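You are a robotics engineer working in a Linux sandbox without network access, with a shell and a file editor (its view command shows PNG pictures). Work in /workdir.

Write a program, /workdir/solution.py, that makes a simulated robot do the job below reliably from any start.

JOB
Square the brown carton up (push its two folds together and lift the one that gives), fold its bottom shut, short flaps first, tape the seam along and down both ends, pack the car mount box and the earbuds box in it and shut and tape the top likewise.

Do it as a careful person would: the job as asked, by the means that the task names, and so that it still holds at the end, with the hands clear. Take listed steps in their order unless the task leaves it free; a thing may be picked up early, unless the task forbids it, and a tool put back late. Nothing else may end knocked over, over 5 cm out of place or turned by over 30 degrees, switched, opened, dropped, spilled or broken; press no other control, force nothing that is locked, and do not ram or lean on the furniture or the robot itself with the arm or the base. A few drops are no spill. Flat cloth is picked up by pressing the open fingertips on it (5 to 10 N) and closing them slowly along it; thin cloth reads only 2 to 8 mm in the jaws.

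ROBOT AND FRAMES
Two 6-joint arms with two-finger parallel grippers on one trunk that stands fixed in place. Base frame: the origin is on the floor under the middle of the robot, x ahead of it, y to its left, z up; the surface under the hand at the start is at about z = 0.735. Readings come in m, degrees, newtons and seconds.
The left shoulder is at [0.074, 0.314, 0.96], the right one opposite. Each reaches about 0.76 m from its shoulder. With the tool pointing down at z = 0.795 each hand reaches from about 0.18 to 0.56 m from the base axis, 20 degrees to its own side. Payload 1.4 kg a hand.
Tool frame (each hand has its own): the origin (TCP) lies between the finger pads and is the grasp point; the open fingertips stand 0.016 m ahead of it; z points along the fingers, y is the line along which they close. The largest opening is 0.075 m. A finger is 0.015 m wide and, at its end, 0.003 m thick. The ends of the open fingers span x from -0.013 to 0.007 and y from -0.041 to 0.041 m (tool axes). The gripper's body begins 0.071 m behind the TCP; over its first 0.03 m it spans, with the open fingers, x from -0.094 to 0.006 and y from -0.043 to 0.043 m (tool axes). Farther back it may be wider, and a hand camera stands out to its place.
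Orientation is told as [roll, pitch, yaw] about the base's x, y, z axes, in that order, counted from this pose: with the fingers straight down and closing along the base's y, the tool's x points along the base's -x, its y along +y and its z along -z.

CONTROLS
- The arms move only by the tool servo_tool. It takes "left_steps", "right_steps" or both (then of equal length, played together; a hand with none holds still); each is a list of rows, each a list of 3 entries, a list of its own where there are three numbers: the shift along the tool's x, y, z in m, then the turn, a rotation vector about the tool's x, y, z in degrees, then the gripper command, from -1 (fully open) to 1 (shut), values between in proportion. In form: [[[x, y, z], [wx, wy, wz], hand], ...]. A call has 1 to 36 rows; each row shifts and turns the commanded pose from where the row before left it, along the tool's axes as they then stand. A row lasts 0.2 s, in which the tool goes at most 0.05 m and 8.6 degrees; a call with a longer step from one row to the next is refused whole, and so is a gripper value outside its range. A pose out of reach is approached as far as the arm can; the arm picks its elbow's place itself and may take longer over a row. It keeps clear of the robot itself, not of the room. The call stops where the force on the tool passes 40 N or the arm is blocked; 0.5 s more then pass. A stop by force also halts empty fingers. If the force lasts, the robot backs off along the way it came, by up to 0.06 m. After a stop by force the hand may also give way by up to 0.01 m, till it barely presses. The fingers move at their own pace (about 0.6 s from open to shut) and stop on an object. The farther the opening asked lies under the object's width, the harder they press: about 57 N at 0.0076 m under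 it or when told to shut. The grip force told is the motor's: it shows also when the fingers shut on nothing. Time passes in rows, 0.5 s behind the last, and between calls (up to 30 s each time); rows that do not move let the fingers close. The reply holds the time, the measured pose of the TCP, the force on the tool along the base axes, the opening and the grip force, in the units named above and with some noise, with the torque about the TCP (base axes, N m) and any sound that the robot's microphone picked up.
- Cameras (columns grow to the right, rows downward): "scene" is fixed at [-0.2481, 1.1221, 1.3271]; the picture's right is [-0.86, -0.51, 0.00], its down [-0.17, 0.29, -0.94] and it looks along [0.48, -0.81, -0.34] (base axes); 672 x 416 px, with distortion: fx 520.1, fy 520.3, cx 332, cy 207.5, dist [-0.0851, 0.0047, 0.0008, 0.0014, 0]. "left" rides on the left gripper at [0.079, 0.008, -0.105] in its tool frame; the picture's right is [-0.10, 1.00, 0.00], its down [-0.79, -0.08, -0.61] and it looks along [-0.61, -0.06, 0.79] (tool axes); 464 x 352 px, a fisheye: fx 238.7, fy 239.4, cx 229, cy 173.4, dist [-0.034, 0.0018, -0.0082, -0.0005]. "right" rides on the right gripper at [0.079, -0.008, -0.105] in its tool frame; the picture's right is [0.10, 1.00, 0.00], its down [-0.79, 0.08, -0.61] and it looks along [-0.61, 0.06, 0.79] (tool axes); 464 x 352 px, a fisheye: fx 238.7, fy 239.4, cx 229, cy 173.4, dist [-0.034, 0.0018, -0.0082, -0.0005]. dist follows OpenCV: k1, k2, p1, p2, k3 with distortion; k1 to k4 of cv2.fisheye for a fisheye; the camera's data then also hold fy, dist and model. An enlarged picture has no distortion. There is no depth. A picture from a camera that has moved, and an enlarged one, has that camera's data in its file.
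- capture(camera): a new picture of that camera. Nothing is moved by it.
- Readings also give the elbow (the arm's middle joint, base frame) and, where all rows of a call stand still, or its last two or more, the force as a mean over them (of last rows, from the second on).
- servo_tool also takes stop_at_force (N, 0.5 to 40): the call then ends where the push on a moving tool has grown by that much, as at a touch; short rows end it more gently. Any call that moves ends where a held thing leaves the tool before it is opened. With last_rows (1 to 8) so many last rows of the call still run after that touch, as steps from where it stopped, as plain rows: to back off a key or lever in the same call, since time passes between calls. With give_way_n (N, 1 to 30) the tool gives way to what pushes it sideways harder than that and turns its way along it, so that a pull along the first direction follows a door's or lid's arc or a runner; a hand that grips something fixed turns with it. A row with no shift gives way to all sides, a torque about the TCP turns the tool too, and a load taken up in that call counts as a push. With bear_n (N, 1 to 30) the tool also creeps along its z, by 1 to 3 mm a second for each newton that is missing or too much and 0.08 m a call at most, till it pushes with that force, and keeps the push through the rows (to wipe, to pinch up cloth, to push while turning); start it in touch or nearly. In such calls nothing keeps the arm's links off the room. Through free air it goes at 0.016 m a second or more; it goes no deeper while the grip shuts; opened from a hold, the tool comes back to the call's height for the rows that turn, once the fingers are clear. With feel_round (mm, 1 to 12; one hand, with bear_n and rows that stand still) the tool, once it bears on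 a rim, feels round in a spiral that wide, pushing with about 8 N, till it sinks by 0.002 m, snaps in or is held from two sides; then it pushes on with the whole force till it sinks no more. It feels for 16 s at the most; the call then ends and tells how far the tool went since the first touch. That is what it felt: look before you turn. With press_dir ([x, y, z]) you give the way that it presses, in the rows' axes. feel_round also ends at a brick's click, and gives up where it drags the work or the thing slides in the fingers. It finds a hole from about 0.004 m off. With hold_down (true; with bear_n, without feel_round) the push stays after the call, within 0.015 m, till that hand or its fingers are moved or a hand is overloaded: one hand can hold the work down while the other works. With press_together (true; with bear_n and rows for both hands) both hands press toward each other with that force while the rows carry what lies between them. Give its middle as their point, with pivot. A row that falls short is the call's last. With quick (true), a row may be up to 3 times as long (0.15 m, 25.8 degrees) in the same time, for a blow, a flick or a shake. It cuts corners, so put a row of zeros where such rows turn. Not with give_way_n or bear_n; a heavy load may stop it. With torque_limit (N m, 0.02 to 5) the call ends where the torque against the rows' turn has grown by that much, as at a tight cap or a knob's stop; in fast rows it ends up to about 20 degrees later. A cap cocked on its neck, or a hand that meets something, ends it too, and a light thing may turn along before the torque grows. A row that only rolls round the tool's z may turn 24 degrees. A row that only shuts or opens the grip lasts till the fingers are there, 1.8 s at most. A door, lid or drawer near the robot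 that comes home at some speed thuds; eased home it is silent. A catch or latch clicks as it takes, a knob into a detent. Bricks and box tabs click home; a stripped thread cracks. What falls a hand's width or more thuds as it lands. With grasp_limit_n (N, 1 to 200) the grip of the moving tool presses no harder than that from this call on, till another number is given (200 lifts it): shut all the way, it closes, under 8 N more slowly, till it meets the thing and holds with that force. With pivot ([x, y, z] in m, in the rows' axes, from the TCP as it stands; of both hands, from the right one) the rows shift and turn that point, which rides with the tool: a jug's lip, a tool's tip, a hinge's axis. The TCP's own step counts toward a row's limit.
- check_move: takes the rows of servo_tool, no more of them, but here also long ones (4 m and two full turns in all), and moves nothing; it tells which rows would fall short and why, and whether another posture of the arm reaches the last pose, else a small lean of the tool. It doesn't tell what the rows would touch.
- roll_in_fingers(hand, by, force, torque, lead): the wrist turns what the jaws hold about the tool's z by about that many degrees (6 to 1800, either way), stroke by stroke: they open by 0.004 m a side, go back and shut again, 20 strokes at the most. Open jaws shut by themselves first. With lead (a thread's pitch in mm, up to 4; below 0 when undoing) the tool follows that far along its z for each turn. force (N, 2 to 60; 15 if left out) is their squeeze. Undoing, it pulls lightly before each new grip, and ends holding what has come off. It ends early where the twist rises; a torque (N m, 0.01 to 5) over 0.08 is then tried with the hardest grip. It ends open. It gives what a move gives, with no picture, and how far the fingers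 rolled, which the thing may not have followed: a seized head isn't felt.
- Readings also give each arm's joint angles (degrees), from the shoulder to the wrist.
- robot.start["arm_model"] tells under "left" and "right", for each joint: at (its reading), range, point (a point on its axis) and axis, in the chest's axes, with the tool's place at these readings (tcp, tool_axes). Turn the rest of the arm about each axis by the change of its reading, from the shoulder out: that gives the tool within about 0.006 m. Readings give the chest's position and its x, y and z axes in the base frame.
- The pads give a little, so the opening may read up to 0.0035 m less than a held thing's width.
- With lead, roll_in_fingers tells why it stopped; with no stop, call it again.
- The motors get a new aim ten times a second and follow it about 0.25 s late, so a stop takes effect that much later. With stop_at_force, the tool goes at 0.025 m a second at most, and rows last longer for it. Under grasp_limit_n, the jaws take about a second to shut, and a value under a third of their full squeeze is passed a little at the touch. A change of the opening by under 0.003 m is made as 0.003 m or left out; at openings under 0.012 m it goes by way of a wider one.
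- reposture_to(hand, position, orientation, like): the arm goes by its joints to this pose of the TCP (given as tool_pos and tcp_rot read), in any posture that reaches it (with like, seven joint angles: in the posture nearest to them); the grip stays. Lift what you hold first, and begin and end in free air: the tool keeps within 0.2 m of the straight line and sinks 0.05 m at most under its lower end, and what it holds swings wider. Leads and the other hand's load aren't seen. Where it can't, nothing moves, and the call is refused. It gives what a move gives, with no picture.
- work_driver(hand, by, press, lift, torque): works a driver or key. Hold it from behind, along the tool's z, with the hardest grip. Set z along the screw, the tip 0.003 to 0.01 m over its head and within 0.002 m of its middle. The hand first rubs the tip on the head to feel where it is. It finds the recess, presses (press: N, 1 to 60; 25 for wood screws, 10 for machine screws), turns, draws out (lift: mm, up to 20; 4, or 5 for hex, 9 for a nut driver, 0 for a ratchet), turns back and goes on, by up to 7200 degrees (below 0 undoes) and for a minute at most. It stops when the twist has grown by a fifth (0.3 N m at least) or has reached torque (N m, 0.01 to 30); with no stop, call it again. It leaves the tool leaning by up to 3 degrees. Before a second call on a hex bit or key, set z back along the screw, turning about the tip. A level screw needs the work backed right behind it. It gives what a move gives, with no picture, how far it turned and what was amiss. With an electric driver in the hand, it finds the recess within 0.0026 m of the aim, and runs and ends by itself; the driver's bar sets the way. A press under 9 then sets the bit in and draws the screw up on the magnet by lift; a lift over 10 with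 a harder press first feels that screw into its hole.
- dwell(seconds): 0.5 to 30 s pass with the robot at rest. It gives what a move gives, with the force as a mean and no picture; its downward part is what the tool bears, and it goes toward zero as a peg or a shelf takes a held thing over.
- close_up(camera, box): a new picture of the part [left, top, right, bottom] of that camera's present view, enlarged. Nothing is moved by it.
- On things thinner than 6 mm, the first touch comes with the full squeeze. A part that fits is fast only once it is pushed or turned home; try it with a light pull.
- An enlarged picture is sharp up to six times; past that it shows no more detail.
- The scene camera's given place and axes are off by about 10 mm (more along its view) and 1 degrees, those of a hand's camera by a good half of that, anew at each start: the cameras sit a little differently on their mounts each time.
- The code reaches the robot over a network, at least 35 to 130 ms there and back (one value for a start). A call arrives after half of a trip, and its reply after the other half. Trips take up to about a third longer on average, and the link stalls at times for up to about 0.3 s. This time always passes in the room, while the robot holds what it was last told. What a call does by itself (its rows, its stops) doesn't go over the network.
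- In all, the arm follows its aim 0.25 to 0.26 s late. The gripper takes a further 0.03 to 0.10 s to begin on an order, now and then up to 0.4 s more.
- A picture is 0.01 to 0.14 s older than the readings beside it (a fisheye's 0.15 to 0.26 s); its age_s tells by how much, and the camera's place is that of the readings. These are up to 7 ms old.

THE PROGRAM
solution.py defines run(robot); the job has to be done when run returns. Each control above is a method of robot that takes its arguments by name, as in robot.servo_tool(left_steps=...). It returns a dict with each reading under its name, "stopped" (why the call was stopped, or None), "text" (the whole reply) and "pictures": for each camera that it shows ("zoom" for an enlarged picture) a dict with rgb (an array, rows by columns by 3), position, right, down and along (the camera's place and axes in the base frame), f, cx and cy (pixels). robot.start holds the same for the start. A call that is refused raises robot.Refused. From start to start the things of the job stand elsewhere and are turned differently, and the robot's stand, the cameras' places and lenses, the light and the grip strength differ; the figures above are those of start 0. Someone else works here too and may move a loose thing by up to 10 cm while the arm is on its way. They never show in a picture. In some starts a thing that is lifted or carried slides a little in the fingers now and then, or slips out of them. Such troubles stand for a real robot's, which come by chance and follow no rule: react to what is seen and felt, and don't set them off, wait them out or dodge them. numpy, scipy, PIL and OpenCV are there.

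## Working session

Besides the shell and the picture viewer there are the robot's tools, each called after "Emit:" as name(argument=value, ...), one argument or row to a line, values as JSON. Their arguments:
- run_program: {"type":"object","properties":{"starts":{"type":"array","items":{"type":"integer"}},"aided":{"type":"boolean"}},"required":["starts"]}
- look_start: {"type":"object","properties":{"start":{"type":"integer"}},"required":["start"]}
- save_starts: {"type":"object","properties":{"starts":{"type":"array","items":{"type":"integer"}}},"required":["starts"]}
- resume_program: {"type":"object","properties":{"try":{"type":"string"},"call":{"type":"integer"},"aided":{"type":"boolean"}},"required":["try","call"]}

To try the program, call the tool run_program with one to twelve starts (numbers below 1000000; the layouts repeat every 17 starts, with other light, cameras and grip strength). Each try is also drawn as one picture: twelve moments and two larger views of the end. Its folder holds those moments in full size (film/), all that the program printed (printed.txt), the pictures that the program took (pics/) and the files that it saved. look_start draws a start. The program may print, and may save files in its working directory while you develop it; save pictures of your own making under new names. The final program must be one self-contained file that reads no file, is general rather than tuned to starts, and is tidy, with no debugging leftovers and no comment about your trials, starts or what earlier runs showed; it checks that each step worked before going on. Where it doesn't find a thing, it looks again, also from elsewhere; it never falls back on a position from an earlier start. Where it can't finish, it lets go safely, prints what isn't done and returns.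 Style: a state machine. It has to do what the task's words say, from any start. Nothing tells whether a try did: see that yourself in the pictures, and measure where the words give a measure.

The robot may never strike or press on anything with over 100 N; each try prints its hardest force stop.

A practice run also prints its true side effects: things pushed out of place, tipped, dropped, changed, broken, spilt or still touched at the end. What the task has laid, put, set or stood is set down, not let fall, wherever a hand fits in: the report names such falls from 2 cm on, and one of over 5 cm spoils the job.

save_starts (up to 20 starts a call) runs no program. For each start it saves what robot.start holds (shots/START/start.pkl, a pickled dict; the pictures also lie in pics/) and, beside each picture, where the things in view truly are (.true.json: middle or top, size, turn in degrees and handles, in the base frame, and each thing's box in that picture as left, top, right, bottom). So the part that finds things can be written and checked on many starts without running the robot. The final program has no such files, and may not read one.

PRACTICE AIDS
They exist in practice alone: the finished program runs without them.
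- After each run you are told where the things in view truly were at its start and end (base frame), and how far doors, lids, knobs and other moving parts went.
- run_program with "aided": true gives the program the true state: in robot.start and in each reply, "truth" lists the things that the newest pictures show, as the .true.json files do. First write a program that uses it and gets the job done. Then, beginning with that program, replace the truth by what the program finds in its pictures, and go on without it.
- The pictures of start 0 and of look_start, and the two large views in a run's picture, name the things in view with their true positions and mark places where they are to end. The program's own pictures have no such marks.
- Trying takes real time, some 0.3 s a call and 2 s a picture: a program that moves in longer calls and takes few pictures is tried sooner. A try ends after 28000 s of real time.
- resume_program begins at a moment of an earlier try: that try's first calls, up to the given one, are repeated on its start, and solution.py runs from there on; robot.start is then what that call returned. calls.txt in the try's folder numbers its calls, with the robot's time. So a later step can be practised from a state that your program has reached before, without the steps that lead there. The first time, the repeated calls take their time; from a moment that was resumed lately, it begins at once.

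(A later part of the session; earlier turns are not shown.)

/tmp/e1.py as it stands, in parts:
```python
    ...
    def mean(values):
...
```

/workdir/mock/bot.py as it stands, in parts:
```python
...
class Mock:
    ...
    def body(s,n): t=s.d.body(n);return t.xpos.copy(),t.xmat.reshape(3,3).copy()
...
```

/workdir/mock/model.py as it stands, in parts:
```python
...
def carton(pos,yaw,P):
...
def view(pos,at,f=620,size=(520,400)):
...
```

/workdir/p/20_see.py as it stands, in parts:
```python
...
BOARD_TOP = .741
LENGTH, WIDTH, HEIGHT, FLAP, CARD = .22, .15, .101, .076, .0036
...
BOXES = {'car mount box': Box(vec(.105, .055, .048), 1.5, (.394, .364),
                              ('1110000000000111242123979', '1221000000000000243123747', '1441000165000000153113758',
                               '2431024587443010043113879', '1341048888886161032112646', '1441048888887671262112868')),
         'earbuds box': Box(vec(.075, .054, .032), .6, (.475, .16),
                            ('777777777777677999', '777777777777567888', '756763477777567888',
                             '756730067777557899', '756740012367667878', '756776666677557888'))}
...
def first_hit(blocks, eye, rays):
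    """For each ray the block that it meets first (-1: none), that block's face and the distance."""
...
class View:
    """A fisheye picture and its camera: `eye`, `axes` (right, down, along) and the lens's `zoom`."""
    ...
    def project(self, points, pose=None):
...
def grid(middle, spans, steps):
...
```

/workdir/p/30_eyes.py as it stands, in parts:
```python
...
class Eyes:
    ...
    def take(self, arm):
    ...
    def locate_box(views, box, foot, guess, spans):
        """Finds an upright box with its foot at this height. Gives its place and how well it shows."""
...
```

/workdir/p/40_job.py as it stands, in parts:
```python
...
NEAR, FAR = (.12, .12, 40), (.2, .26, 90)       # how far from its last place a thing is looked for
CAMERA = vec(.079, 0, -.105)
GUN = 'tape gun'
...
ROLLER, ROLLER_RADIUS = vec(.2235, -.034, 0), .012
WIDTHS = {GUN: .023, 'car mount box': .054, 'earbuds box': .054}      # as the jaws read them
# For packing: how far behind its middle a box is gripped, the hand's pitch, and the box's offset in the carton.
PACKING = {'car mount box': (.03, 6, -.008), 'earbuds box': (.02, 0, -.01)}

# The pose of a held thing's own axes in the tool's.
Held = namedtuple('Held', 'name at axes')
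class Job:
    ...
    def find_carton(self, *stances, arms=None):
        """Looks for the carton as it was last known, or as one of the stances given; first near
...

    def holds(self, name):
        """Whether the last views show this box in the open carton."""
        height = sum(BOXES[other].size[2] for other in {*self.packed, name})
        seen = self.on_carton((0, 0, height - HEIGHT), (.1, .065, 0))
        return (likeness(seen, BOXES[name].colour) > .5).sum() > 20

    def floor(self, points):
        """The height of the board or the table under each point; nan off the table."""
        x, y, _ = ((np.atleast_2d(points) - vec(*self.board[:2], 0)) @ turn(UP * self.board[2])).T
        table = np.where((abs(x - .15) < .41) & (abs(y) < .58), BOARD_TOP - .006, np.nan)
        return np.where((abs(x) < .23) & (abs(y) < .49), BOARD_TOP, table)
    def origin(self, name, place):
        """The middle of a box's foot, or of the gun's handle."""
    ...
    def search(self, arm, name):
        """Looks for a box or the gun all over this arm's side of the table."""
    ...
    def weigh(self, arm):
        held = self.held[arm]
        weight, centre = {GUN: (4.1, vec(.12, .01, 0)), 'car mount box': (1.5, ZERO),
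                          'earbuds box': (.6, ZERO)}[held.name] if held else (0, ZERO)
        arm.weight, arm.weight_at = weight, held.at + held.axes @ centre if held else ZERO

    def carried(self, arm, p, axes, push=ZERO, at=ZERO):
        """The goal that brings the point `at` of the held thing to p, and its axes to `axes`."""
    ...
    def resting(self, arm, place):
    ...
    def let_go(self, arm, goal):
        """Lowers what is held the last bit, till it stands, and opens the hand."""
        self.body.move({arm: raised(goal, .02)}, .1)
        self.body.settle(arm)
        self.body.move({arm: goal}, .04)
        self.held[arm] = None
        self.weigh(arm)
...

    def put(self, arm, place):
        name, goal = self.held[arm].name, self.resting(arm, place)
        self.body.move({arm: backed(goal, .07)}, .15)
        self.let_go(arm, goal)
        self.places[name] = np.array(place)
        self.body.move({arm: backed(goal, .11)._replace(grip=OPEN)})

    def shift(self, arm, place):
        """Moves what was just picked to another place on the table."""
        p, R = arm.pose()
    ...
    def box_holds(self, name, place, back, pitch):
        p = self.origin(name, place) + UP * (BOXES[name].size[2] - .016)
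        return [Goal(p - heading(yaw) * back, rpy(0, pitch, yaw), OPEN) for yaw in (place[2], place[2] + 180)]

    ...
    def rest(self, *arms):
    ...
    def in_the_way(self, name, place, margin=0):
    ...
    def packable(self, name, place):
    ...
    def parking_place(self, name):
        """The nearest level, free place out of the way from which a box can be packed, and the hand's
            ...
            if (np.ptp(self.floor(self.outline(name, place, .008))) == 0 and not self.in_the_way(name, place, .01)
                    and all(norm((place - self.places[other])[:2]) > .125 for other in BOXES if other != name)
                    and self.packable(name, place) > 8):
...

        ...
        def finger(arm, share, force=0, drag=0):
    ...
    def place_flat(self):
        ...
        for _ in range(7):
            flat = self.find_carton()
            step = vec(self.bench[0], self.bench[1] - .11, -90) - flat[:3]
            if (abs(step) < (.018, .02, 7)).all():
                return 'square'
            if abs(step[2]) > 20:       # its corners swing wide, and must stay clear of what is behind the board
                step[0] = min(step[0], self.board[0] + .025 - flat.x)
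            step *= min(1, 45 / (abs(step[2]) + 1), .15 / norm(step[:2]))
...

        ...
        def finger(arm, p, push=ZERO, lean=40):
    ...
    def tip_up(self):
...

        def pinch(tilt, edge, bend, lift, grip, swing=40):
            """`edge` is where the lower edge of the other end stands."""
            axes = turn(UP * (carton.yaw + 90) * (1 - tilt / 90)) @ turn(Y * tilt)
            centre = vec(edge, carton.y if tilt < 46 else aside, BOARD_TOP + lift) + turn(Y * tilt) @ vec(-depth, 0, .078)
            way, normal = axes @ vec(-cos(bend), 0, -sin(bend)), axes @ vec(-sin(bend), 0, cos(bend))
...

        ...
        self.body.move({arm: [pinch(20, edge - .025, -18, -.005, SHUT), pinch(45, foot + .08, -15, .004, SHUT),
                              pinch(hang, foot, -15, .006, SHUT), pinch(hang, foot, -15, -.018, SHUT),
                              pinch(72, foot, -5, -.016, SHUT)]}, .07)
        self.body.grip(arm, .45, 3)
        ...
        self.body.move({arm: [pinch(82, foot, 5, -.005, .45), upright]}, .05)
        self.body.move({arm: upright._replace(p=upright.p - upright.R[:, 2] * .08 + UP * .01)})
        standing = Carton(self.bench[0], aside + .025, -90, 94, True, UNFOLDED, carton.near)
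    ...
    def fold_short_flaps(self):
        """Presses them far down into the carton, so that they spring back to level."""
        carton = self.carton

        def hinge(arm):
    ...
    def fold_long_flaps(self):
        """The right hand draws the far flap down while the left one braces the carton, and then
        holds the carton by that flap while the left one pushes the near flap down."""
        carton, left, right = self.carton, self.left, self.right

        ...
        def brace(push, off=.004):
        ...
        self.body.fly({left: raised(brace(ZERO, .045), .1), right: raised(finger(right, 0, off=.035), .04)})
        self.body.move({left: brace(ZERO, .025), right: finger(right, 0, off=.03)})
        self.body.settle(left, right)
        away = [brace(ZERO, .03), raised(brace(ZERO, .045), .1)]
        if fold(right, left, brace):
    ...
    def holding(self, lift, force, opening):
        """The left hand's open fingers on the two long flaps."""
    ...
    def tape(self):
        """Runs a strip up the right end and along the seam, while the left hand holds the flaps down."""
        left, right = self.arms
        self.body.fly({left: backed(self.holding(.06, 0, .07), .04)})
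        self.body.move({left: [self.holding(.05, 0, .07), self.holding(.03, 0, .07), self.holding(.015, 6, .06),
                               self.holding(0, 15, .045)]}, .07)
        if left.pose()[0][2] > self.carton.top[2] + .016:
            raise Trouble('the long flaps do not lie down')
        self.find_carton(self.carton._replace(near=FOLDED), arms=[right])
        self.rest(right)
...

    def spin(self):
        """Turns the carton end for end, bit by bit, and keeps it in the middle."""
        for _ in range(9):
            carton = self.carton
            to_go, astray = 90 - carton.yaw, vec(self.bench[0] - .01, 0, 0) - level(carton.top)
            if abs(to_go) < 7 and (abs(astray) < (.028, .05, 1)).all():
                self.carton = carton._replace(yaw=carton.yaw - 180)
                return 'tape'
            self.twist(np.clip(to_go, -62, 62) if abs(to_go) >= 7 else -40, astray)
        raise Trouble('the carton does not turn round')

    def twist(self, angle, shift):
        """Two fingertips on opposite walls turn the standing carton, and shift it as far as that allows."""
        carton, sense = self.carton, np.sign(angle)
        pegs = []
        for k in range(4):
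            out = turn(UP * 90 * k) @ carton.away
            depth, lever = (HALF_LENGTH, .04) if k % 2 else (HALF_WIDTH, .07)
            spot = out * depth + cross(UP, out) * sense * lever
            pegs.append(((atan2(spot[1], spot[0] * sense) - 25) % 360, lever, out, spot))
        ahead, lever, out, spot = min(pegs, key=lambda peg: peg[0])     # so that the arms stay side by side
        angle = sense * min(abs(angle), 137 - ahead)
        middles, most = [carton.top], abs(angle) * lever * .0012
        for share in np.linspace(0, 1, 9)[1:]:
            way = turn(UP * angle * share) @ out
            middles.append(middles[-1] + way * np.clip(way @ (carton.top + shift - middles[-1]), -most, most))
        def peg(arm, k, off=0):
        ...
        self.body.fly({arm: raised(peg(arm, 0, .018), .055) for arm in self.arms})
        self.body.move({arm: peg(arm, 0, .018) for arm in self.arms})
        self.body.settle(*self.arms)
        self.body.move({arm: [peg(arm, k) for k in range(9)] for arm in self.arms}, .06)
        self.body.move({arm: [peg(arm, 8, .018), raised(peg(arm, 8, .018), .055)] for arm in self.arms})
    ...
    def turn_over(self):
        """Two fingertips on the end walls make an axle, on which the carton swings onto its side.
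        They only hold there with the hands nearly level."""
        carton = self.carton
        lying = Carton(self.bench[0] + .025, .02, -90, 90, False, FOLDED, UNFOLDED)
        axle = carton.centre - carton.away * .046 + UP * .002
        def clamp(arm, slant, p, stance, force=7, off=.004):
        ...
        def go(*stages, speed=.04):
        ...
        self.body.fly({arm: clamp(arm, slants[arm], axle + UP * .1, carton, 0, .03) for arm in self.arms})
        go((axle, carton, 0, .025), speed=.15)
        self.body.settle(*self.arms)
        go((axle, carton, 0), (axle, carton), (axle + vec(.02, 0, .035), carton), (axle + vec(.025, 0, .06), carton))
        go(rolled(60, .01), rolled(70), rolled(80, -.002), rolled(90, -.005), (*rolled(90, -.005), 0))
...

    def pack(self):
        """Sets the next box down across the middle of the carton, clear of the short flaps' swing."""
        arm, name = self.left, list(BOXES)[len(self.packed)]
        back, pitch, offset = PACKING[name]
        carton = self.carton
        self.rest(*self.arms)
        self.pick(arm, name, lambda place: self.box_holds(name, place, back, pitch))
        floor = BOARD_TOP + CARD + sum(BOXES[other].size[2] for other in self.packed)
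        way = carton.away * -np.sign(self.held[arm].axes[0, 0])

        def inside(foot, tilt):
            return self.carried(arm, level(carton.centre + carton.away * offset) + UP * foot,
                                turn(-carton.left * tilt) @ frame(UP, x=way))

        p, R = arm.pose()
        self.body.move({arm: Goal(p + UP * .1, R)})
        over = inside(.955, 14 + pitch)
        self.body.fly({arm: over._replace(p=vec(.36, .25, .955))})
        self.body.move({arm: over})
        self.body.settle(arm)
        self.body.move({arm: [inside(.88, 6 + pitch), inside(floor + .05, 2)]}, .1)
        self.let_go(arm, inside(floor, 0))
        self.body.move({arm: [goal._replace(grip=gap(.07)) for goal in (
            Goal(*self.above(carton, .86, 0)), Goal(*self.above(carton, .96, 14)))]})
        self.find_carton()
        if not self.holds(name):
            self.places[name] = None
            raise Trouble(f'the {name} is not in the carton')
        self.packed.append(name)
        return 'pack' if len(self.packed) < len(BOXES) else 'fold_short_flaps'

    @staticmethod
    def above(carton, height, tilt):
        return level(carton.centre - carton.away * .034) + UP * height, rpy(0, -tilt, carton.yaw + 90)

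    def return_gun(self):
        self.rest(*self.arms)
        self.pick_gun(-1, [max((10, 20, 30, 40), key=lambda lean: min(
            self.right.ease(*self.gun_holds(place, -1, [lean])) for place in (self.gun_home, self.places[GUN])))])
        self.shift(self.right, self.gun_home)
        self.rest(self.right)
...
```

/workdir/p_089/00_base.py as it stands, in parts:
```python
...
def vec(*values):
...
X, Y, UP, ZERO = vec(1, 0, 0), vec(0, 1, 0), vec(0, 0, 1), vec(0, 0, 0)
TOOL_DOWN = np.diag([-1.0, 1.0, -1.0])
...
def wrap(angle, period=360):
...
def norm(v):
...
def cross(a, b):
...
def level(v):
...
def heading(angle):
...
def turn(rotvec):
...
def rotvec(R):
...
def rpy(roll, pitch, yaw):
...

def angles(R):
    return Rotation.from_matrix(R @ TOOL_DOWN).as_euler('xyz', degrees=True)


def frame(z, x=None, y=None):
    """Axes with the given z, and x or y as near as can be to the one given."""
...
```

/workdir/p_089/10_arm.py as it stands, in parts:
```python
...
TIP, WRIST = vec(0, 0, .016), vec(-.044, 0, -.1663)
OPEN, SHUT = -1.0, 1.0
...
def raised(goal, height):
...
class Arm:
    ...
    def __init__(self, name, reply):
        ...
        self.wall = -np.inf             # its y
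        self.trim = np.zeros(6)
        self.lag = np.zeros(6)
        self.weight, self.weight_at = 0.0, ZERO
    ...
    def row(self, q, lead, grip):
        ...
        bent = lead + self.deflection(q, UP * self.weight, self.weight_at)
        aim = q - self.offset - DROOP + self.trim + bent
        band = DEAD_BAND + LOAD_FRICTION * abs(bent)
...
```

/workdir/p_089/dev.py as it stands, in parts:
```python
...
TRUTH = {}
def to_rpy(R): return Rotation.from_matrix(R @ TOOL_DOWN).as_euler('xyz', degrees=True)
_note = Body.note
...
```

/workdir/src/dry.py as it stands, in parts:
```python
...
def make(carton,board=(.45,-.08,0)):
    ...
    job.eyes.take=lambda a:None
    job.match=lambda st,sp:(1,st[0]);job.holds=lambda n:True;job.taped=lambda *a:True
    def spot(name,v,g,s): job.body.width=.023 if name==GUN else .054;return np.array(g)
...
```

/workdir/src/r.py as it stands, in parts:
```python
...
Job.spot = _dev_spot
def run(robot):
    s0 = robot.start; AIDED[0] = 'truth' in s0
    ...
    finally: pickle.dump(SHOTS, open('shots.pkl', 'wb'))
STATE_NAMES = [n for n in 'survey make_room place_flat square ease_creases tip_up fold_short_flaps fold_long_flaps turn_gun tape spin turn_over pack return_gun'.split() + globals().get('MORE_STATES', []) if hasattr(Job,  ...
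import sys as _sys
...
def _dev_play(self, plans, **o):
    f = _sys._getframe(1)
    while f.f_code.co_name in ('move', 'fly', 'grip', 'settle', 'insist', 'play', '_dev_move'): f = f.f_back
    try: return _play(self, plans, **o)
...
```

```bash
cd /workdir && cat > /tmp/d.py <<'E'
exec(open('/workdir/src/dry.py').read())
job=make(Carton(.42,0,-90,90,True,UNFOLDED,FOLDED)); arm=job.left
v=View(ST['pictures']['left']); job.eyes.told
place,ax,_=job.eyes.told[arm]
def vis(goal,carton):
    p=goal.p-goal.R@goal.at; v.eye=p+goal.R@place; v.axes=goal.R@ax
    P=grid(level(carton.centre-carton.away*.008)+UP*.793,(.05,.025,0),(.01,.01,1))
    px=v.project(P); ok=(first_hit(carton.blocks(),v.eye,P-v.eye)[2]>.99)&(px[:,1]>6)&(px[:,1]<140)
    return ok.mean()
R=[]
for roll,pitch,yaw,dx,dy,z in itertools.product((0,-10,10,20),(0,-10,-20),(-30,-50,-70,-90),(-.04,-.02,0,.02),(-.04,-.02,0,.02,.04),(.945,.96)):
    E=[];W=[]
    for x,y in ((.39,-.04),(.44,-.04),(.44,.06),(.39,.06)):
        c=Carton(x,y,-90,90,True,UNFOLDED,FOLDED); g=Goal(vec(x+dx,y+dy,z),turn(Y*pitch)@rpy(0,0,yaw) if roll==0 else turn(Y*pitch)@turn(X*roll)@rpy(0,0,yaw))
        E.append(arm.ease(g))
        if E[-1]<4: break
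    else: R.append((vis(g,c),min(E),roll,pitch,yaw,dx,dy,z))
R.sort(reverse=True)
for r in R[:12]: print(np.round(r,3))
print(len(R))
E
python3 /tmp/d.py
```

```text
[  1.     34.081 -10.    -20.    -90.     -0.04    0.04    0.945]
[  1.     32.758 -10.    -20.    -90.     -0.02    0.04    0.945]
[  1.     31.929 -10.    -20.    -90.     -0.04    0.02    0.945]
[  1.     31.051 -10.    -20.    -90.      0.      0.04    0.945]
[  1.     30.789 -10.    -20.    -70.     -0.02    0.04    0.945]
[  1.     30.665 -10.    -20.    -90.     -0.04    0.04    0.96 ]
[  1.     30.39  -10.    -20.    -90.     -0.02    0.02    0.945]
[  1.     29.342 -10.    -20.    -90.     -0.04    0.      0.945]
[  1.     29.283 -10.    -20.    -90.     -0.02    0.04    0.96 ]
[  1.     28.863 -10.    -20.    -90.      0.02    0.04    0.945]
[  1.     28.753 -10.    -20.    -70.      0.      0.04    0.945]
[  1.     28.439 -10.    -20.    -90.     -0.04    0.02    0.96 ]
232
```

```bash
cd /workdir && cat > /tmp/e3.py <<'E'
exec(open('/workdir/src/sub.py').read())
A='/workdir/p/10_arm.py'
sub('a','        self.trim = np.zeros(6)\n','')
sub('a',' + self.trim','')
method('anchor','',f=A)
method('settle','',f=A)
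method('insist','''
    def reach(self, routes, speed=.15):
        """A move in which nothing should be in the way."""
        self.move(routes, speed)
        for arm in routes:
            p, R = arm.fk(arm.q)
            if norm(arm.pose()[0] - p - R @ TIP) > .016:
                raise Trouble(f'the {arm.name} hand is held up')
''',f=A,before='insist')
sub('j',"""WIDTHS = {GUN: .023, 'car mount box': .054, 'earbuds box': .054}      # as the jaws read them
# For packing: how far behind its middle a box is gripped, the hand's pitch, and the box's offset in the carton.
PACKING = {'car mount box': (.03, 6, -.008), 'earbuds box': (.02, 0, -.01)}
""","""WIDTHS = {GUN: .023, 'car mount box': .054, 'earbuds box': .054}      # as the jaws read them
GRIP_DEPTH = .026
# For packing: how far behind its middle a box is gripped, the hand's pitch, and the box's offset in the carton.
PACKING = {'car mount box': (.03, 6, -.008), 'earbuds box': (.02, 0, -.01)}
""")
method('holds','''
    def holds(self, name):
        """Looks down into the open carton: whether this box lies there, on top of those packed before."""
        carton, arm = self.carton, self.left
        self.body.fly({arm: Goal(level(carton.top + carton.left * .02) + UP * .96, carton.leaning(arm, 0, 20), OPEN)})
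        return self.eyes.locate_box([self.eyes.take(arm)], BOXES[name], self.load_top(), carton.top, (.08, .08))[1] > .48

    def load_top(self):
        return BOARD_TOP + CARD + sum(BOXES[name].size[2] for name in self.packed)
''')
method('pick','''
    def approach(self, arm, name, holds, aside):
        """Comes down over a thing, this far aside, and looks at it on the way. Gives the easiest
        of holds(place), or None if the thing is not where it was."""
        def easiest():
            now = arm.pose()[1]
            return max(holds(self.places[name]), key=lambda goal: arm.ease(goal, backed(goal, .11))
                       + 6 * (norm(rotvec(goal.R @ now.T)) < 45))

        if self.places[name] is None:
            self.places[name] = self.search(arm, name)
        for height in (.11, .07, .038):
            place, hold = self.places[name], easiest()
            self.body.move({arm: backed(hold._replace(p=hold.p + hold.R[:, 0] * aside), height)}, .25, height == .11)
            seen = self.places[name] = self.spot(name, [self.eyes.take(arm)], place, NEAR)
            if seen is None or norm((seen - place)[:2]) > .018 or abs(wrap(seen[2] - place[2])) > 12:
                self.body.move({arm: backed(hold, .11)})
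                return None
        return easiest()

    def pick(self, arm, name, holds):
        hold = next(filter(None, (self.approach(arm, name, holds, aside) for aside in (0, 0, .02, -.02))), None)
        if hold is None:
            raise Trouble(f'the {name} does not stay where it is seen')
        self.body.reach({arm: [backed(hold, .032), hold]}, .06)
        self.body.grip(arm, SHUT, 6, grasp_limit_n=200 if name == GUN else 30)
        if abs(arm.opening - WIDTHS[name]) > .007:
            self.body.grip(arm, OPEN, grasp_limit_n=200)
            self.body.move({arm: backed(hold, .11)})
            raise Trouble(f'the {name} was missed')
        (p, R), place = arm.pose(ZERO), self.places[name]
        way = heading(place[2])
        axes = frame(UP - R[:, 1] * R[2, 1], x=way - R[:, 1] * (R[:, 1] @ way))
        self.held[arm] = Held(name, R.T @ (self.origin(name, place) - p) * vec(1, 0, 1), R.T @ axes)
        self.weigh(arm)

    def has_slid(self, arm):
        """Looks whether a box has slid in the fingers, and if so notes how it is held now."""
        held = self.held[arm]
        if held.name not in BOXES:
            return False
        view, (p, R), plane = self.eyes.take(arm), arm.pose(ZERO), frame(Y, x=X)
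        (a, b, angle), quality = find_print(view, BOXES[held.name], grid(ZERO, (.04, .04, 48), (.004, .004, 8)),
                                            p + R @ held.at, R @ plane, R @ held.axes)
        if quality < .48 or np.hypot(a, b) < .007 and abs(angle) < 6:
            return False
        self.held[arm] = Held(held.name, held.at + plane @ (a, b, 0), turn(Y * angle) @ held.axes)
        return True
''')
sub('j',"""        weight, centre = {GUN: (4.1, vec(.12, .01, 0)), 'car mount box': (1.5, ZERO),
                          'earbuds box': (.6, ZERO)}[held.name] if held else (0, ZERO)
        arm.weight, arm.weight_at = weight, held.at + held.axes @ centre if held else ZERO
""","""        arm.weight = 0
        if held:
            arm.weight, centre = (4.1, vec(.12, .01, 0)) if held.name == GUN else (BOXES[held.name].weight, ZERO)
            arm.weight_at = held.at + held.axes @ centre
""")
sub('j',"""        self.body.move({arm: raised(goal, .02)}, .1)
        self.body.settle(arm)
        self.body.move({arm: goal}, .04)
""","""        self.body.move({arm: raised(goal, .02)}, .1)
        self.body.move({arm: goal}, .04)
""")
method('put','''
    def put(self, arm, place):
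        self.body.move({arm: backed(self.resting(arm, place), .07)}, .15)
        self.has_slid(arm)
        name, goal = self.held[arm].name, self.resting(arm, place)
        self.let_go(arm, goal)
        self.places[name] = np.array(place)
        self.body.move({arm: backed(goal, .11)._replace(grip=OPEN)})
''')
sub('j','(BOXES[name].size[2] - .016)','(BOXES[name].size[2] - GRIP_DEPTH)')
sub('j',"""        self.body.move({left: brace(ZERO, .025), right: finger(right, 0, off=.03)})
        self.body.settle(left, right)
""","""        self.body.reach({left: brace(ZERO, .025), right: finger(right, 0, off=.03)})
""")
sub('j',"""        self.body.move({arm: peg(arm, 0, .018) for arm in self.arms})
        self.body.settle(*self.arms)
""","""        self.body.reach({arm: peg(arm, 0, .018) for arm in self.arms})
""")
sub('j',"""        go((axle, carton, 0, .025), speed=.15)
        self.body.settle(*self.arms)
""","""        self.body.reach({arm: clamp(arm, slants[arm], axle, carton, 0, .025) for arm in self.arms})
""")
method('make_room','''
    def park(self, name):
        """Moves a box aside if it would be hit, or could not be taken as packing needs."""
        arm = self.left
        if self.in_the_way(name, self.places[name]) or self.packable(name, self.places[name]) < 4:
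            place, pitch = self.parking_place(name)
            self.pick(arm, name, lambda place: self.box_holds(name, place, 0, pitch))
            self.shift(arm, max((place, place + (0, 0, 180)), key=lambda way: arm.ease(self.resting(arm, way))))

    def make_room(self):
        names = [name for name in BOXES if name not in self.packed]
        for name in names:
            if self.places[name] is None:
                self.places[name] = self.search(self.left, name)
        for name in names:
            self.park(name)
        return 'pack' if self.ends_taped else 'place_flat'
''')
sub('j',"> .125 for other in BOXES if other != name)","> .125 for other in {*BOXES} - {name, *self.packed})")
method('pack','''
    def pack(self):
        """Sets the next box down across the middle of the carton, clear of the short flaps' swing."""
        arm, name = self.left, list(BOXES)[len(self.packed)]
        back, pitch, offset = PACKING[name]
        self.rest(*self.arms)
        self.pick(arm, name, lambda place: self.box_holds(name, place, back, pitch))
        carton, floor, (p, R) = self.carton, self.load_top(), arm.pose()

        def inside(foot, tilt):
            return self.carried(arm, level(carton.centre + carton.away * offset) + UP * foot,
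                                turn(-carton.left * tilt) @ frame(UP, x=carton.away * -np.sign(self.held[arm].axes[0, 0])))

        def check():
            if self.has_slid(arm):
                raise Trouble(f'the {name} has slid in the fingers')

        self.body.move({arm: Goal(p + UP * .1, R)})
        self.body.fly({arm: inside(.97, 16 + pitch)._replace(p=vec(.36, .25, .97))})
        check()
        if norm(self.find_carton(arms=[self.right]).top - carton.top) > .02:
            raise Trouble('the carton has been moved')
        self.body.reach({arm: inside(.97, 16 + pitch)})
        check()
        self.body.reach({arm: inside(.89, 7 + pitch)}, .1)
        self.body.reach({arm: inside(floor + .035, 1)}, .1)
        self.let_go(arm, inside(floor, 0))
        self.body.move({arm: [Goal(level(carton.centre - carton.away * .034) + UP * height, rpy(0, -tilt, carton.yaw + 90), gap(.07))
                              for height, tilt in ((.86, 0), (.96, 14))]})
        self.places[name] = None
        self.find_carton()
        if not self.holds(name):
            raise Trouble(f'the {name} is not in the carton')
        return self.after_packing(name)

    def after_packing(self, name):
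        self.packed.append(name)
        self.rest(self.left)
        return 'pack' if len(self.packed) < len(BOXES) else 'fold_short_flaps'
''')
method('above','')
sub('j',"""        self.find_carton()
        if state == 'pack' and self.holds(list(BOXES)[len(self.packed)]):
            self.packed.append(list(BOXES)[len(self.packed)])
            return 'pack' if len(self.packed) < len(BOXES) else 'fold_short_flaps'
        return state
""","""        self.find_carton()
        if state == 'pack':
            name = list(BOXES)[len(self.packed)]
            return self.after_packing(name) if self.places[name] is None and self.holds(name) else 'make_room'
        return state
""")
# tip_up
sub('j',"""        def pinch(tilt, edge, bend, lift, grip, swing=40):""","""        def pinch(tilt, edge, bend, lift, grip, swing=40, short=0):""")
sub('j',"carton.y if tilt < 46 else aside, BOARD_TOP","carton.y if tilt < 46 else aside - short * (not shut), BOARD_TOP")
sub('j',"""pinch(hang, foot, -15, .006, SHUT), pinch(hang, foot, -15, -.018, SHUT),
                              pinch(72,""","""pinch(hang, foot, -15, .006, SHUT, short=.02), pinch(hang, foot, -15, -.018, SHUT, short=.02),
                              pinch(72,""")
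sub('j',"""        self.body.move({arm: upright._replace(p=upright.p - upright.R[:, 2] * .08 + UP * .01)})""",
"""        self.body.grip(arm, OPEN, 3)
        self.body.move({arm: upright._replace(p=upright.p - upright.R[:, 2] * .08 + UP * .01, grip=OPEN)})""")
sub('dev.py',"def to_rpy(R)","angles = lambda R: to_rpy(R)\ndef to_rpy(R)")
sub('b','''def angles(R):
    return Rotation.from_matrix(R @ TOOL_DOWN).as_euler('xyz', degrees=True)


''','')
sub('../src/r.py',"'settle', 'insist'","'reach', 'insist'")
sub('../src/r.py',"def run(robot):","""_fp = find_print
def find_print(view, box, places, origin=ZERO, *a):
    r = _fp(view, box, places, origin, *a)
    if a or origin[2] > .7435: print('  print #%d' % view.call, 'held' if a else 'in carton', r[0], '%.2f' % r[1])
    return r
def run(robot):""")
E
python3 /tmp/e3.py && sed -i "s/job.holds=lambda n:True/job.holds=lambda n:True;job.has_slid=lambda a:False/; s/^LOG=\[\]/LOG=[];angles=lambda R:Rotation.from_matrix(R @ TOOL_DOWN).as_euler('xyz', degrees=True)/; s/'settle'/'reach'/" src/dry.py && cat > /tmp/d.py <<'E'
exec(open('/workdir/src/dry.py').read())
table('pack',UNFOLDED,FOLDED,xs=(.39,.41,.43,.45),ys=(-.04,0,.04,.08))
for x in (.39,.41,.43,.45):
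    W=[]
    for y in (-.04,0,.04,.08):
        j=make(Carton(x,y,-90,90,True,UNFOLDED,FOLDED)); j.packed=['car mount box']; W.append(worst(j,'pack'))
    print(x,' '.join('%4.0f %s %-22s'%w[:3] for w in W))
print(worst(make(Carton(.435,-.01,-90,90,False,UNFOLDED,UNFOLDED)),'tip_up'))
E
python3 /tmp/d.py; grep -h -A1 "== tip_up" -A3 runs/082_start*/log.txt | grep "UP" | cut -c1-150
```

```text
pack ys (-0.04, 0, 0.04, 0.08)
 x 0.390    5 l pack:716                 12 l pack:716                 16 l pack:716                 13 r look:51               
 x 0.410    2 l pack:716                 10 l pack:716                 15 l pack:716                 12 r look:51               
 x 0.430   -5 l pack:721                  8 l pack:716                 13 l pack:716                 11 r look:51               
T the left hand does not reach [ 0.44 -0.04  0.97]  x 0.450   13 l pack:716                  4 l pack:716                 11 l pack:716                 10 r look:51               
0.39    6 l pack:716                  9 l pack:711                  9 l pack:711                  9 l pack:711              
0.41    3 l pack:716                  9 l pack:711                  9 l pack:711                  9 l pack:711              
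0.43  -12 l pack:716                  8 l pack:716                  9 l pack:711                  9 l pack:711              
T the left hand does not reach [ 0.44 -0.04  0.97] 0.45    9 l pack:711                  4 l pack:716                  9 l pack:711                  9 l pack:711              
(np.float64(6.414813073739719), 'r', 'tip_up:436', array([ 0.291, -0.04 ,  0.909]), array([-71., -11., 118.]), array([ 70.,   5., 161., -52., 126., -64.]))
  see #72 q=0.81 (0.441 0.002 yaw -87 sh 94 UP (0, 0, 0, 0)) 1.2s TRUE [0.434 0.009 0.867] yaw -86 top [ 0.  0. -1.] wall 84 {'ft': 2}
  see #81 q=0.81 (0.445 0.003 yaw -87 sh 93 UP (0, 97, 0, 97)) 1.3s TRUE [0.436 0.008 0.867] yaw -86 top [-0. -0. -1.] wall 88 {'kb': -2, 'kt': 2, 'fb
  see #267 q=0.75 (0.406 0.021 yaw -96 sh 90 UP (0, 0, 0, 0)) 1.6s TRUE [0.399 0.027 0.793] yaw 83 top [0. 0. 1.] wall 88 {'kb': 90, 'fb': 90, 'ft': 1
  see #95 q=0.75 (0.428 -0.032 yaw -89 sh 96 UP (0, 0, 0, 0)) 2.3s TRUE [ 0.442 -0.027  0.867] yaw -89 top [ 0. -0. -1.] wall 80 {'ft': 1}
  see #104 q=0.41 (0.431 -0.088 yaw -52 sh 95 UP (0, 30, 0, 30)) 3.7s TRUE [ 0.434 -0.046  0.867] yaw -50 top [-0.  0. -1.] wall 53 {'kb': -2, 'fb': -
  see #107 q=0.83 (0.428 -0.034 yaw -89 sh 97 UP (0, 0, 0, 0)) 1.3s TRUE [ 0.423 -0.031  0.867] yaw -88 top [ 0.  0. -1.] wall 82 {'ft': 1}
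  see #116 q=0.78 (0.435 -0.037 yaw -89 sh 92 UP (0, 97, 0, 97)) 1.3s TRUE [ 0.427 -0.034  0.867] yaw -89 top [ 0.  0. -1.] wall 88 {'kb': -2, 'kt': 1
  see #314 q=0.83 (0.410 0.023 yaw -99 sh 89 UP (0, 0, 0, 0)) 0.9s TRUE [0.403 0.026 0.793] yaw 81 top [-0. -0.  1.] wall 88 {'kb': 90, 'fb': 90, 'ft'
  see #191 q=0.59 (0.429 -0.031 yaw -91 sh 91 UP (0, 0, 0, 0)) 2.3s TRUE [ 0.42  -0.029  0.867] yaw -87 top [ 0.  0. -1.] wall 84 {'kb': 1, 'fb': 1, '
  see #200 q=0.79 (0.428 -0.033 yaw -88 sh 91 UP (0, 97, 0, 97)) 1.2s TRUE [ 0.424 -0.03   0.867] yaw -88 top [-0. -0. -1.] wall 88 {'kb': -1, 'kt': 2
  see #99 q=0.80 (0.435 0.024 yaw -92 sh 98 UP (0, 0, 0, 0)) 1.3s TRUE [0.444 0.017 0.867] yaw -92 top [-0.  0. -1.] wall 79 {'ft': 2}
  see #169 q=0.85 (0.440 -0.026 yaw -89 sh 100 UP (0, 0, 0, 0)) 1.1s TRUE [ 0.445 -0.031  0.867] yaw -88 top [ 0.  0. -1.] wall 82 {'ft': 2}
  see #178 q=0.76 (0.448 -0.027 yaw -88 sh 92 UP (0, 97, 0, 97)) 1.2s TRUE [ 0.451 -0.03   0.867] yaw -88 top [ 0.  0. -1.] wall 88 {'kb': -2, 'kt': 1
  see #376 q=0.83 (0.409 0.019 yaw -95 sh 91 UP (0, 0, 0, 0)) 0.9s TRUE [0.416 0.016 0.793] yaw 84 top [0. 0. 1.] wall 89 {'kb': 91, 'fb': 91, 'ft': 1
  see #100 q=0.86 (0.432 -0.043 yaw -88 sh 98 UP (0, 0, 0, 0)) 1.2s TRUE [ 0.441 -0.042  0.867] yaw -87 top [ 0. -0. -1.] wall 83 {'kb': 1, 'ft': 2}
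  see #109 q=0.75 (0.437 -0.045 yaw -88 sh 92 UP (0, 97, 0, 97)) 1.2s TRUE [ 0.446 -0.043  0.867] yaw -89 top [ 0.  0. -1.] wall 87 {'kb': -1, 'kt': 2
  see #312 q=0.84 (0.403 0.020 yaw -95 sh 88 UP (0, 0, 0, 0)) 0.9s TRUE [0.415 0.019 0.793] yaw 85 top [ 0. -0.  1.] wall 88 {'kb': 90, 'fb': 90, 'ft'
  see #79 q=0.85 (0.425 0.013 yaw -89 sh 99 UP (0, 0, 0, 0)) 1.3s TRUE [0.434 0.011 0.867] yaw -89 top [ 0. -0. -1.] wall 81 {'kb': 1, 'ft': 1}
  see #88 q=0.82 (0.433 0.010 yaw -91 sh 92 UP (0, 97, 0, 97)) 1.2s TRUE [0.441 0.009 0.867] yaw -91 top [ 0. -0. -1.] wall 87 {'kb': -2, 'kt': 2, 'fb
  see #274 q=0.85 (0.408 0.021 yaw -98 sh 90 UP (0, 0, 0, 0)) 0.9s TRUE [0.416 0.02  0.793] yaw 82 top [ 0. -0.  1.] wall 88 {'kb': 90, 'fb': 90, 'ft'
  see #108 q=0.79 (0.422 -0.028 yaw -88 sh 101 UP (0, 0, 0, 0)) 2.5s TRUE [ 0.424 -0.019  0.867] yaw -87 top [-0.  0. -1.] wall 80 {'kb': 1, 'ft': 2, 
  see #117 q=0.53 (0.403 -0.090 yaw -50 sh 96 UP (0, 30, 0, 30)) 3.5s TRUE [ 0.395 -0.05   0.867] yaw -49 top [-0. -0. -1.] wall 57 {'kb': -1, 'fb': -
```

```bash
cd /workdir && cat > /tmp/e4.py <<'E'
exec(open('/workdir/src/sub.py').read())
method('spin','''
    def spin(self):
        """Turns the carton end for end."""
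        self.bring_round(90)
        self.carton = self.carton._replace(yaw=self.carton.yaw - 180)
        return 'tape'

    def aligned(self):
        """The standing carton, brought back in front of the robot if it has strayed."""
        if (abs(self.astray(-90)) > (.04, .075, 14)).any():
            self.bring_round(-90)
        return self.carton

    def astray(self, yaw):
        return vec(self.bench[0] - .01, 0, yaw) - self.carton[:3]

    def bring_round(self, yaw):
        """Turns the carton to this yaw, bit by bit, and brings it to the middle as it turns."""
        for _ in range(9):
            x, y, to_go = self.astray(yaw)
            if abs(x) < .028 and abs(y) < .05 and abs(to_go) < 7:
                return
            self.twist(np.clip(to_go, -62, 62) if abs(to_go) >= 7 else -40, vec(x, y, 0))
        raise Trouble('the carton does not turn round')
''')
sub('j',"""            spot = out * depth + cross(UP, out) * sense * lever
""","""            spot = out * depth + cross(UP, out) * sense * lever + UP * FLAP * (carton.near[k] < 20)
""")
sub('j','''so that they spring back to level."""
        carton = self.carton
''','''so that they spring back to level."""
        carton = self.aligned()
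''')
sub('j','''pushes the near flap down."""
        carton, left, right = self.carton, self.left, self.right''','''pushes the near flap down."""
        carton, left, right = self.aligned(), self.left, self.right''')
sub('j','''        left, right = self.arms
        self.body.fly({left: backed(self.holding(.06, 0, .07), .04)})''','''        carton, (left, right) = self.aligned(), self.arms
        self.body.fly({left: backed(self.holding(.06, 0, .07), .04)})''')
sub('j','''> self.carton.top[2] + .016:
            raise Trouble('the long flaps do not lie down')
        self.find_carton(self.carton._replace(near=FOLDED), arms=[right])''','''> carton.top[2] + .016:
            raise Trouble('the long flaps do not lie down')
        self.find_carton(carton._replace(near=FOLDED), arms=[right])''')
sub('j','''with the hands nearly level."""
        carton = self.carton
''','''with the hands nearly level."""
        carton = self.aligned()
''')
sub('j','''        back, pitch, offset = PACKING[name]
        self.rest(*self.arms)
''','''        carton, (back, pitch, offset) = self.aligned(), PACKING[name]
        self.rest(*self.arms)
''')
sub('j','carton, floor, (p, R) = self.carton, self.load_top(), arm.pose()','floor, (p, R) = self.load_top(), arm.pose()')
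E
python3 /tmp/e4.py && cat > /tmp/d.py <<'E'
exec(open('/workdir/src/dry.py').read())
table('fold_short_flaps',UNFOLDED,UNFOLDED,xs=(.39,.42,.44,.464),ys=(-.07,-.04,0,.04,.07))
table('fold_long_flaps',SHORT_IN,UNFOLDED,xs=(.39,.42,.44,.464),ys=(-.07,-.04,0,.04,.07))
table('pack',UNFOLDED,FOLDED,xs=(.39,.464),ys=(-.07,-.04,0,.04,.07))
for near,far in ((UNFOLDED,UNFOLDED),(SHORT_IN,UNFOLDED),(UNFOLDED,FOLDED)):
  for x,y,yaw in ((.49,0,-90),(.43,-.1,-90),(.43,0,-50),(.43,0,-120),(.36,.05,-80)):
    j=make(Carton(x,y,yaw,90,True,near,far)); w=worst(j,'aligned'); print(near,x,y,yaw,'%4.0f %s %-22s'%w[:3],np.round(j.carton[:3],3),round(j.body.time))
E
python3 /tmp/d.py; python3 mock/smoke.py 2>&1 | tail -3
```

```text
fold_short_flaps ys (-0.07, -0.04, 0, 0.04, 0.07)
 x 0.390   12 r look:51                  13 r look:51                  14 l look:51                  13 l look:51                  12 l look:51               
 x 0.420   11 r look:51                  11 l look:51                  12 l look:51                  11 r look:51                  11 l look:51               
 x 0.440   10 r look:51                   9 l look:51                  10 l look:51                   9 r look:51                  10 l look:51               
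 x 0.464   11 r look:51                  13 r look:51                  16 l look:51                  13 l look:51                  11 l look:51               
fold_long_flaps ys (-0.07, -0.04, 0, 0.04, 0.07)
 x 0.390   12 r look:51                  13 r look:51                  14 l look:51                  13 l look:51                  12 l look:51               
 x 0.420   11 r look:51                  11 l look:51                  12 l look:51                  11 r look:51                  11 l look:51               
 x 0.440   10 r look:51                   9 l look:51                  10 l look:51                   9 r look:51                  10 l look:51               
T the right hand does not reach [0.58 0.05 1.02]  x 0.464   11 r look:51                  13 r look:51                  16 l look:51                   4 r fold_long_flaps:515      55 l fold_long_flaps:515   
pack ys (-0.07, -0.04, 0, 0.04, 0.07)
 x 0.390   -5 l pack:729                  5 l pack:729                 12 l pack:729                 16 l pack:729                 18 l rest:242              
T the left hand does not reach [ 0.46 -0.07  0.97] T the left hand does not reach [ 0.46 -0.04  0.97]  x 0.464    8 l pack:729                 12 l pack:729                 -6 l pack:734                  9 l pack:729                 13 l pack:729              
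(0, 0, 0, 0) 0.49 0 -90    3 l twist:671              [  0.432  -0.    -90.   ] 41
(0, 0, 0, 0) 0.43 -0.1 -90    5 l twist:671              [  0.399  -0.031 -90.   ] 58
(0, 0, 0, 0) 0.43 0 -50    9 l twist:674              [  0.429   0.    -90.   ] 9
(0, 0, 0, 0) 0.43 0 -120   10 l twist:671              [  0.429   0.    -90.   ] 9
(0, 0, 0, 0) 0.36 0.05 -80   10 l twist:671              [  0.406   0.002 -90.   ] 47
(0, 97, 0, 97) 0.49 0 -90    6 r twist:671              [  0.432  -0.    -90.   ] 41
(0, 97, 0, 97) 0.43 -0.1 -90   10 r look:51                [  0.399  -0.031 -90.   ] 58
(0, 97, 0, 97) 0.43 0 -50   11 l look:51                [  0.429   0.    -90.   ] 9
(0, 97, 0, 97) 0.43 0 -120   11 l look:51                [  0.429   0.    -90.   ] 9
(0, 97, 0, 97) 0.36 0.05 -80   13 r look:51                [  0.406   0.002 -90.   ] 47
T the right hand does not reach [ 0.6  -0.07  0.8 ] (0, 0, 0, 0) 0.49 0 -90   32 l twist:671              [  0.49   0.   -90.  ] 0
(0, 0, 0, 0) 0.43 -0.1 -90   12 l look:51                [  0.399  -0.031 -90.   ] 60
(0, 0, 0, 0) 0.43 0 -50   21 l look:51                [  0.429   0.    -90.   ] 10
(0, 0, 0, 0) 0.43 0 -120   21 l look:51                [  0.429   0.    -90.   ] 9
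(0, 0, 0, 0) 0.36 0.05 -80   20 l look:51                [  0.406   0.002 -90.   ] 48
```

```bash
cd /workdir && cat > /tmp/e4.py <<'E'
exec(open('/workdir/src/sub.py').read())
sub('j',"self.bring_round(90)","self.bring_round(MIDDLE + (0, 0, 180))")
method('aligned','''
    def aligned(self, place=MIDDLE):
        """The standing carton, brought back to this place if it has strayed."""
        if (abs(place - self.carton[:3]) > (.038, .068, 14)).any():
            self.bring_round(place)
        return self.carton
''')
method('astray','')
method('bring_round','''
    def bring_round(self, place):
        """Turns the carton bit by bit, and shifts it as it turns, till it has this x, y and yaw."""
        for _ in range(9):
            x, y, to_go = place - self.carton[:3]
            if abs(x) < .028 and abs(y) < .05 and abs(to_go) < 7:
                return
            self.twist(np.clip(to_go, -62, 62) if abs(to_go) >= 7 else -40, vec(x, y, 0))
        raise Trouble('the carton does not turn round')
''')
sub('j',"self.aligned(), PACKING[name]","self.aligned(MIDDLE + (-.015, .035, 0)), PACKING[name]")
sub('j',"CAMERA = vec(","MIDDLE = vec(.425, 0, -90)      # where the standing carton is worked on\nCAMERA = vec(")
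E
python3 /tmp/e4.py; HALT=0 ./mk.sh none
```

```text
(no output)
```

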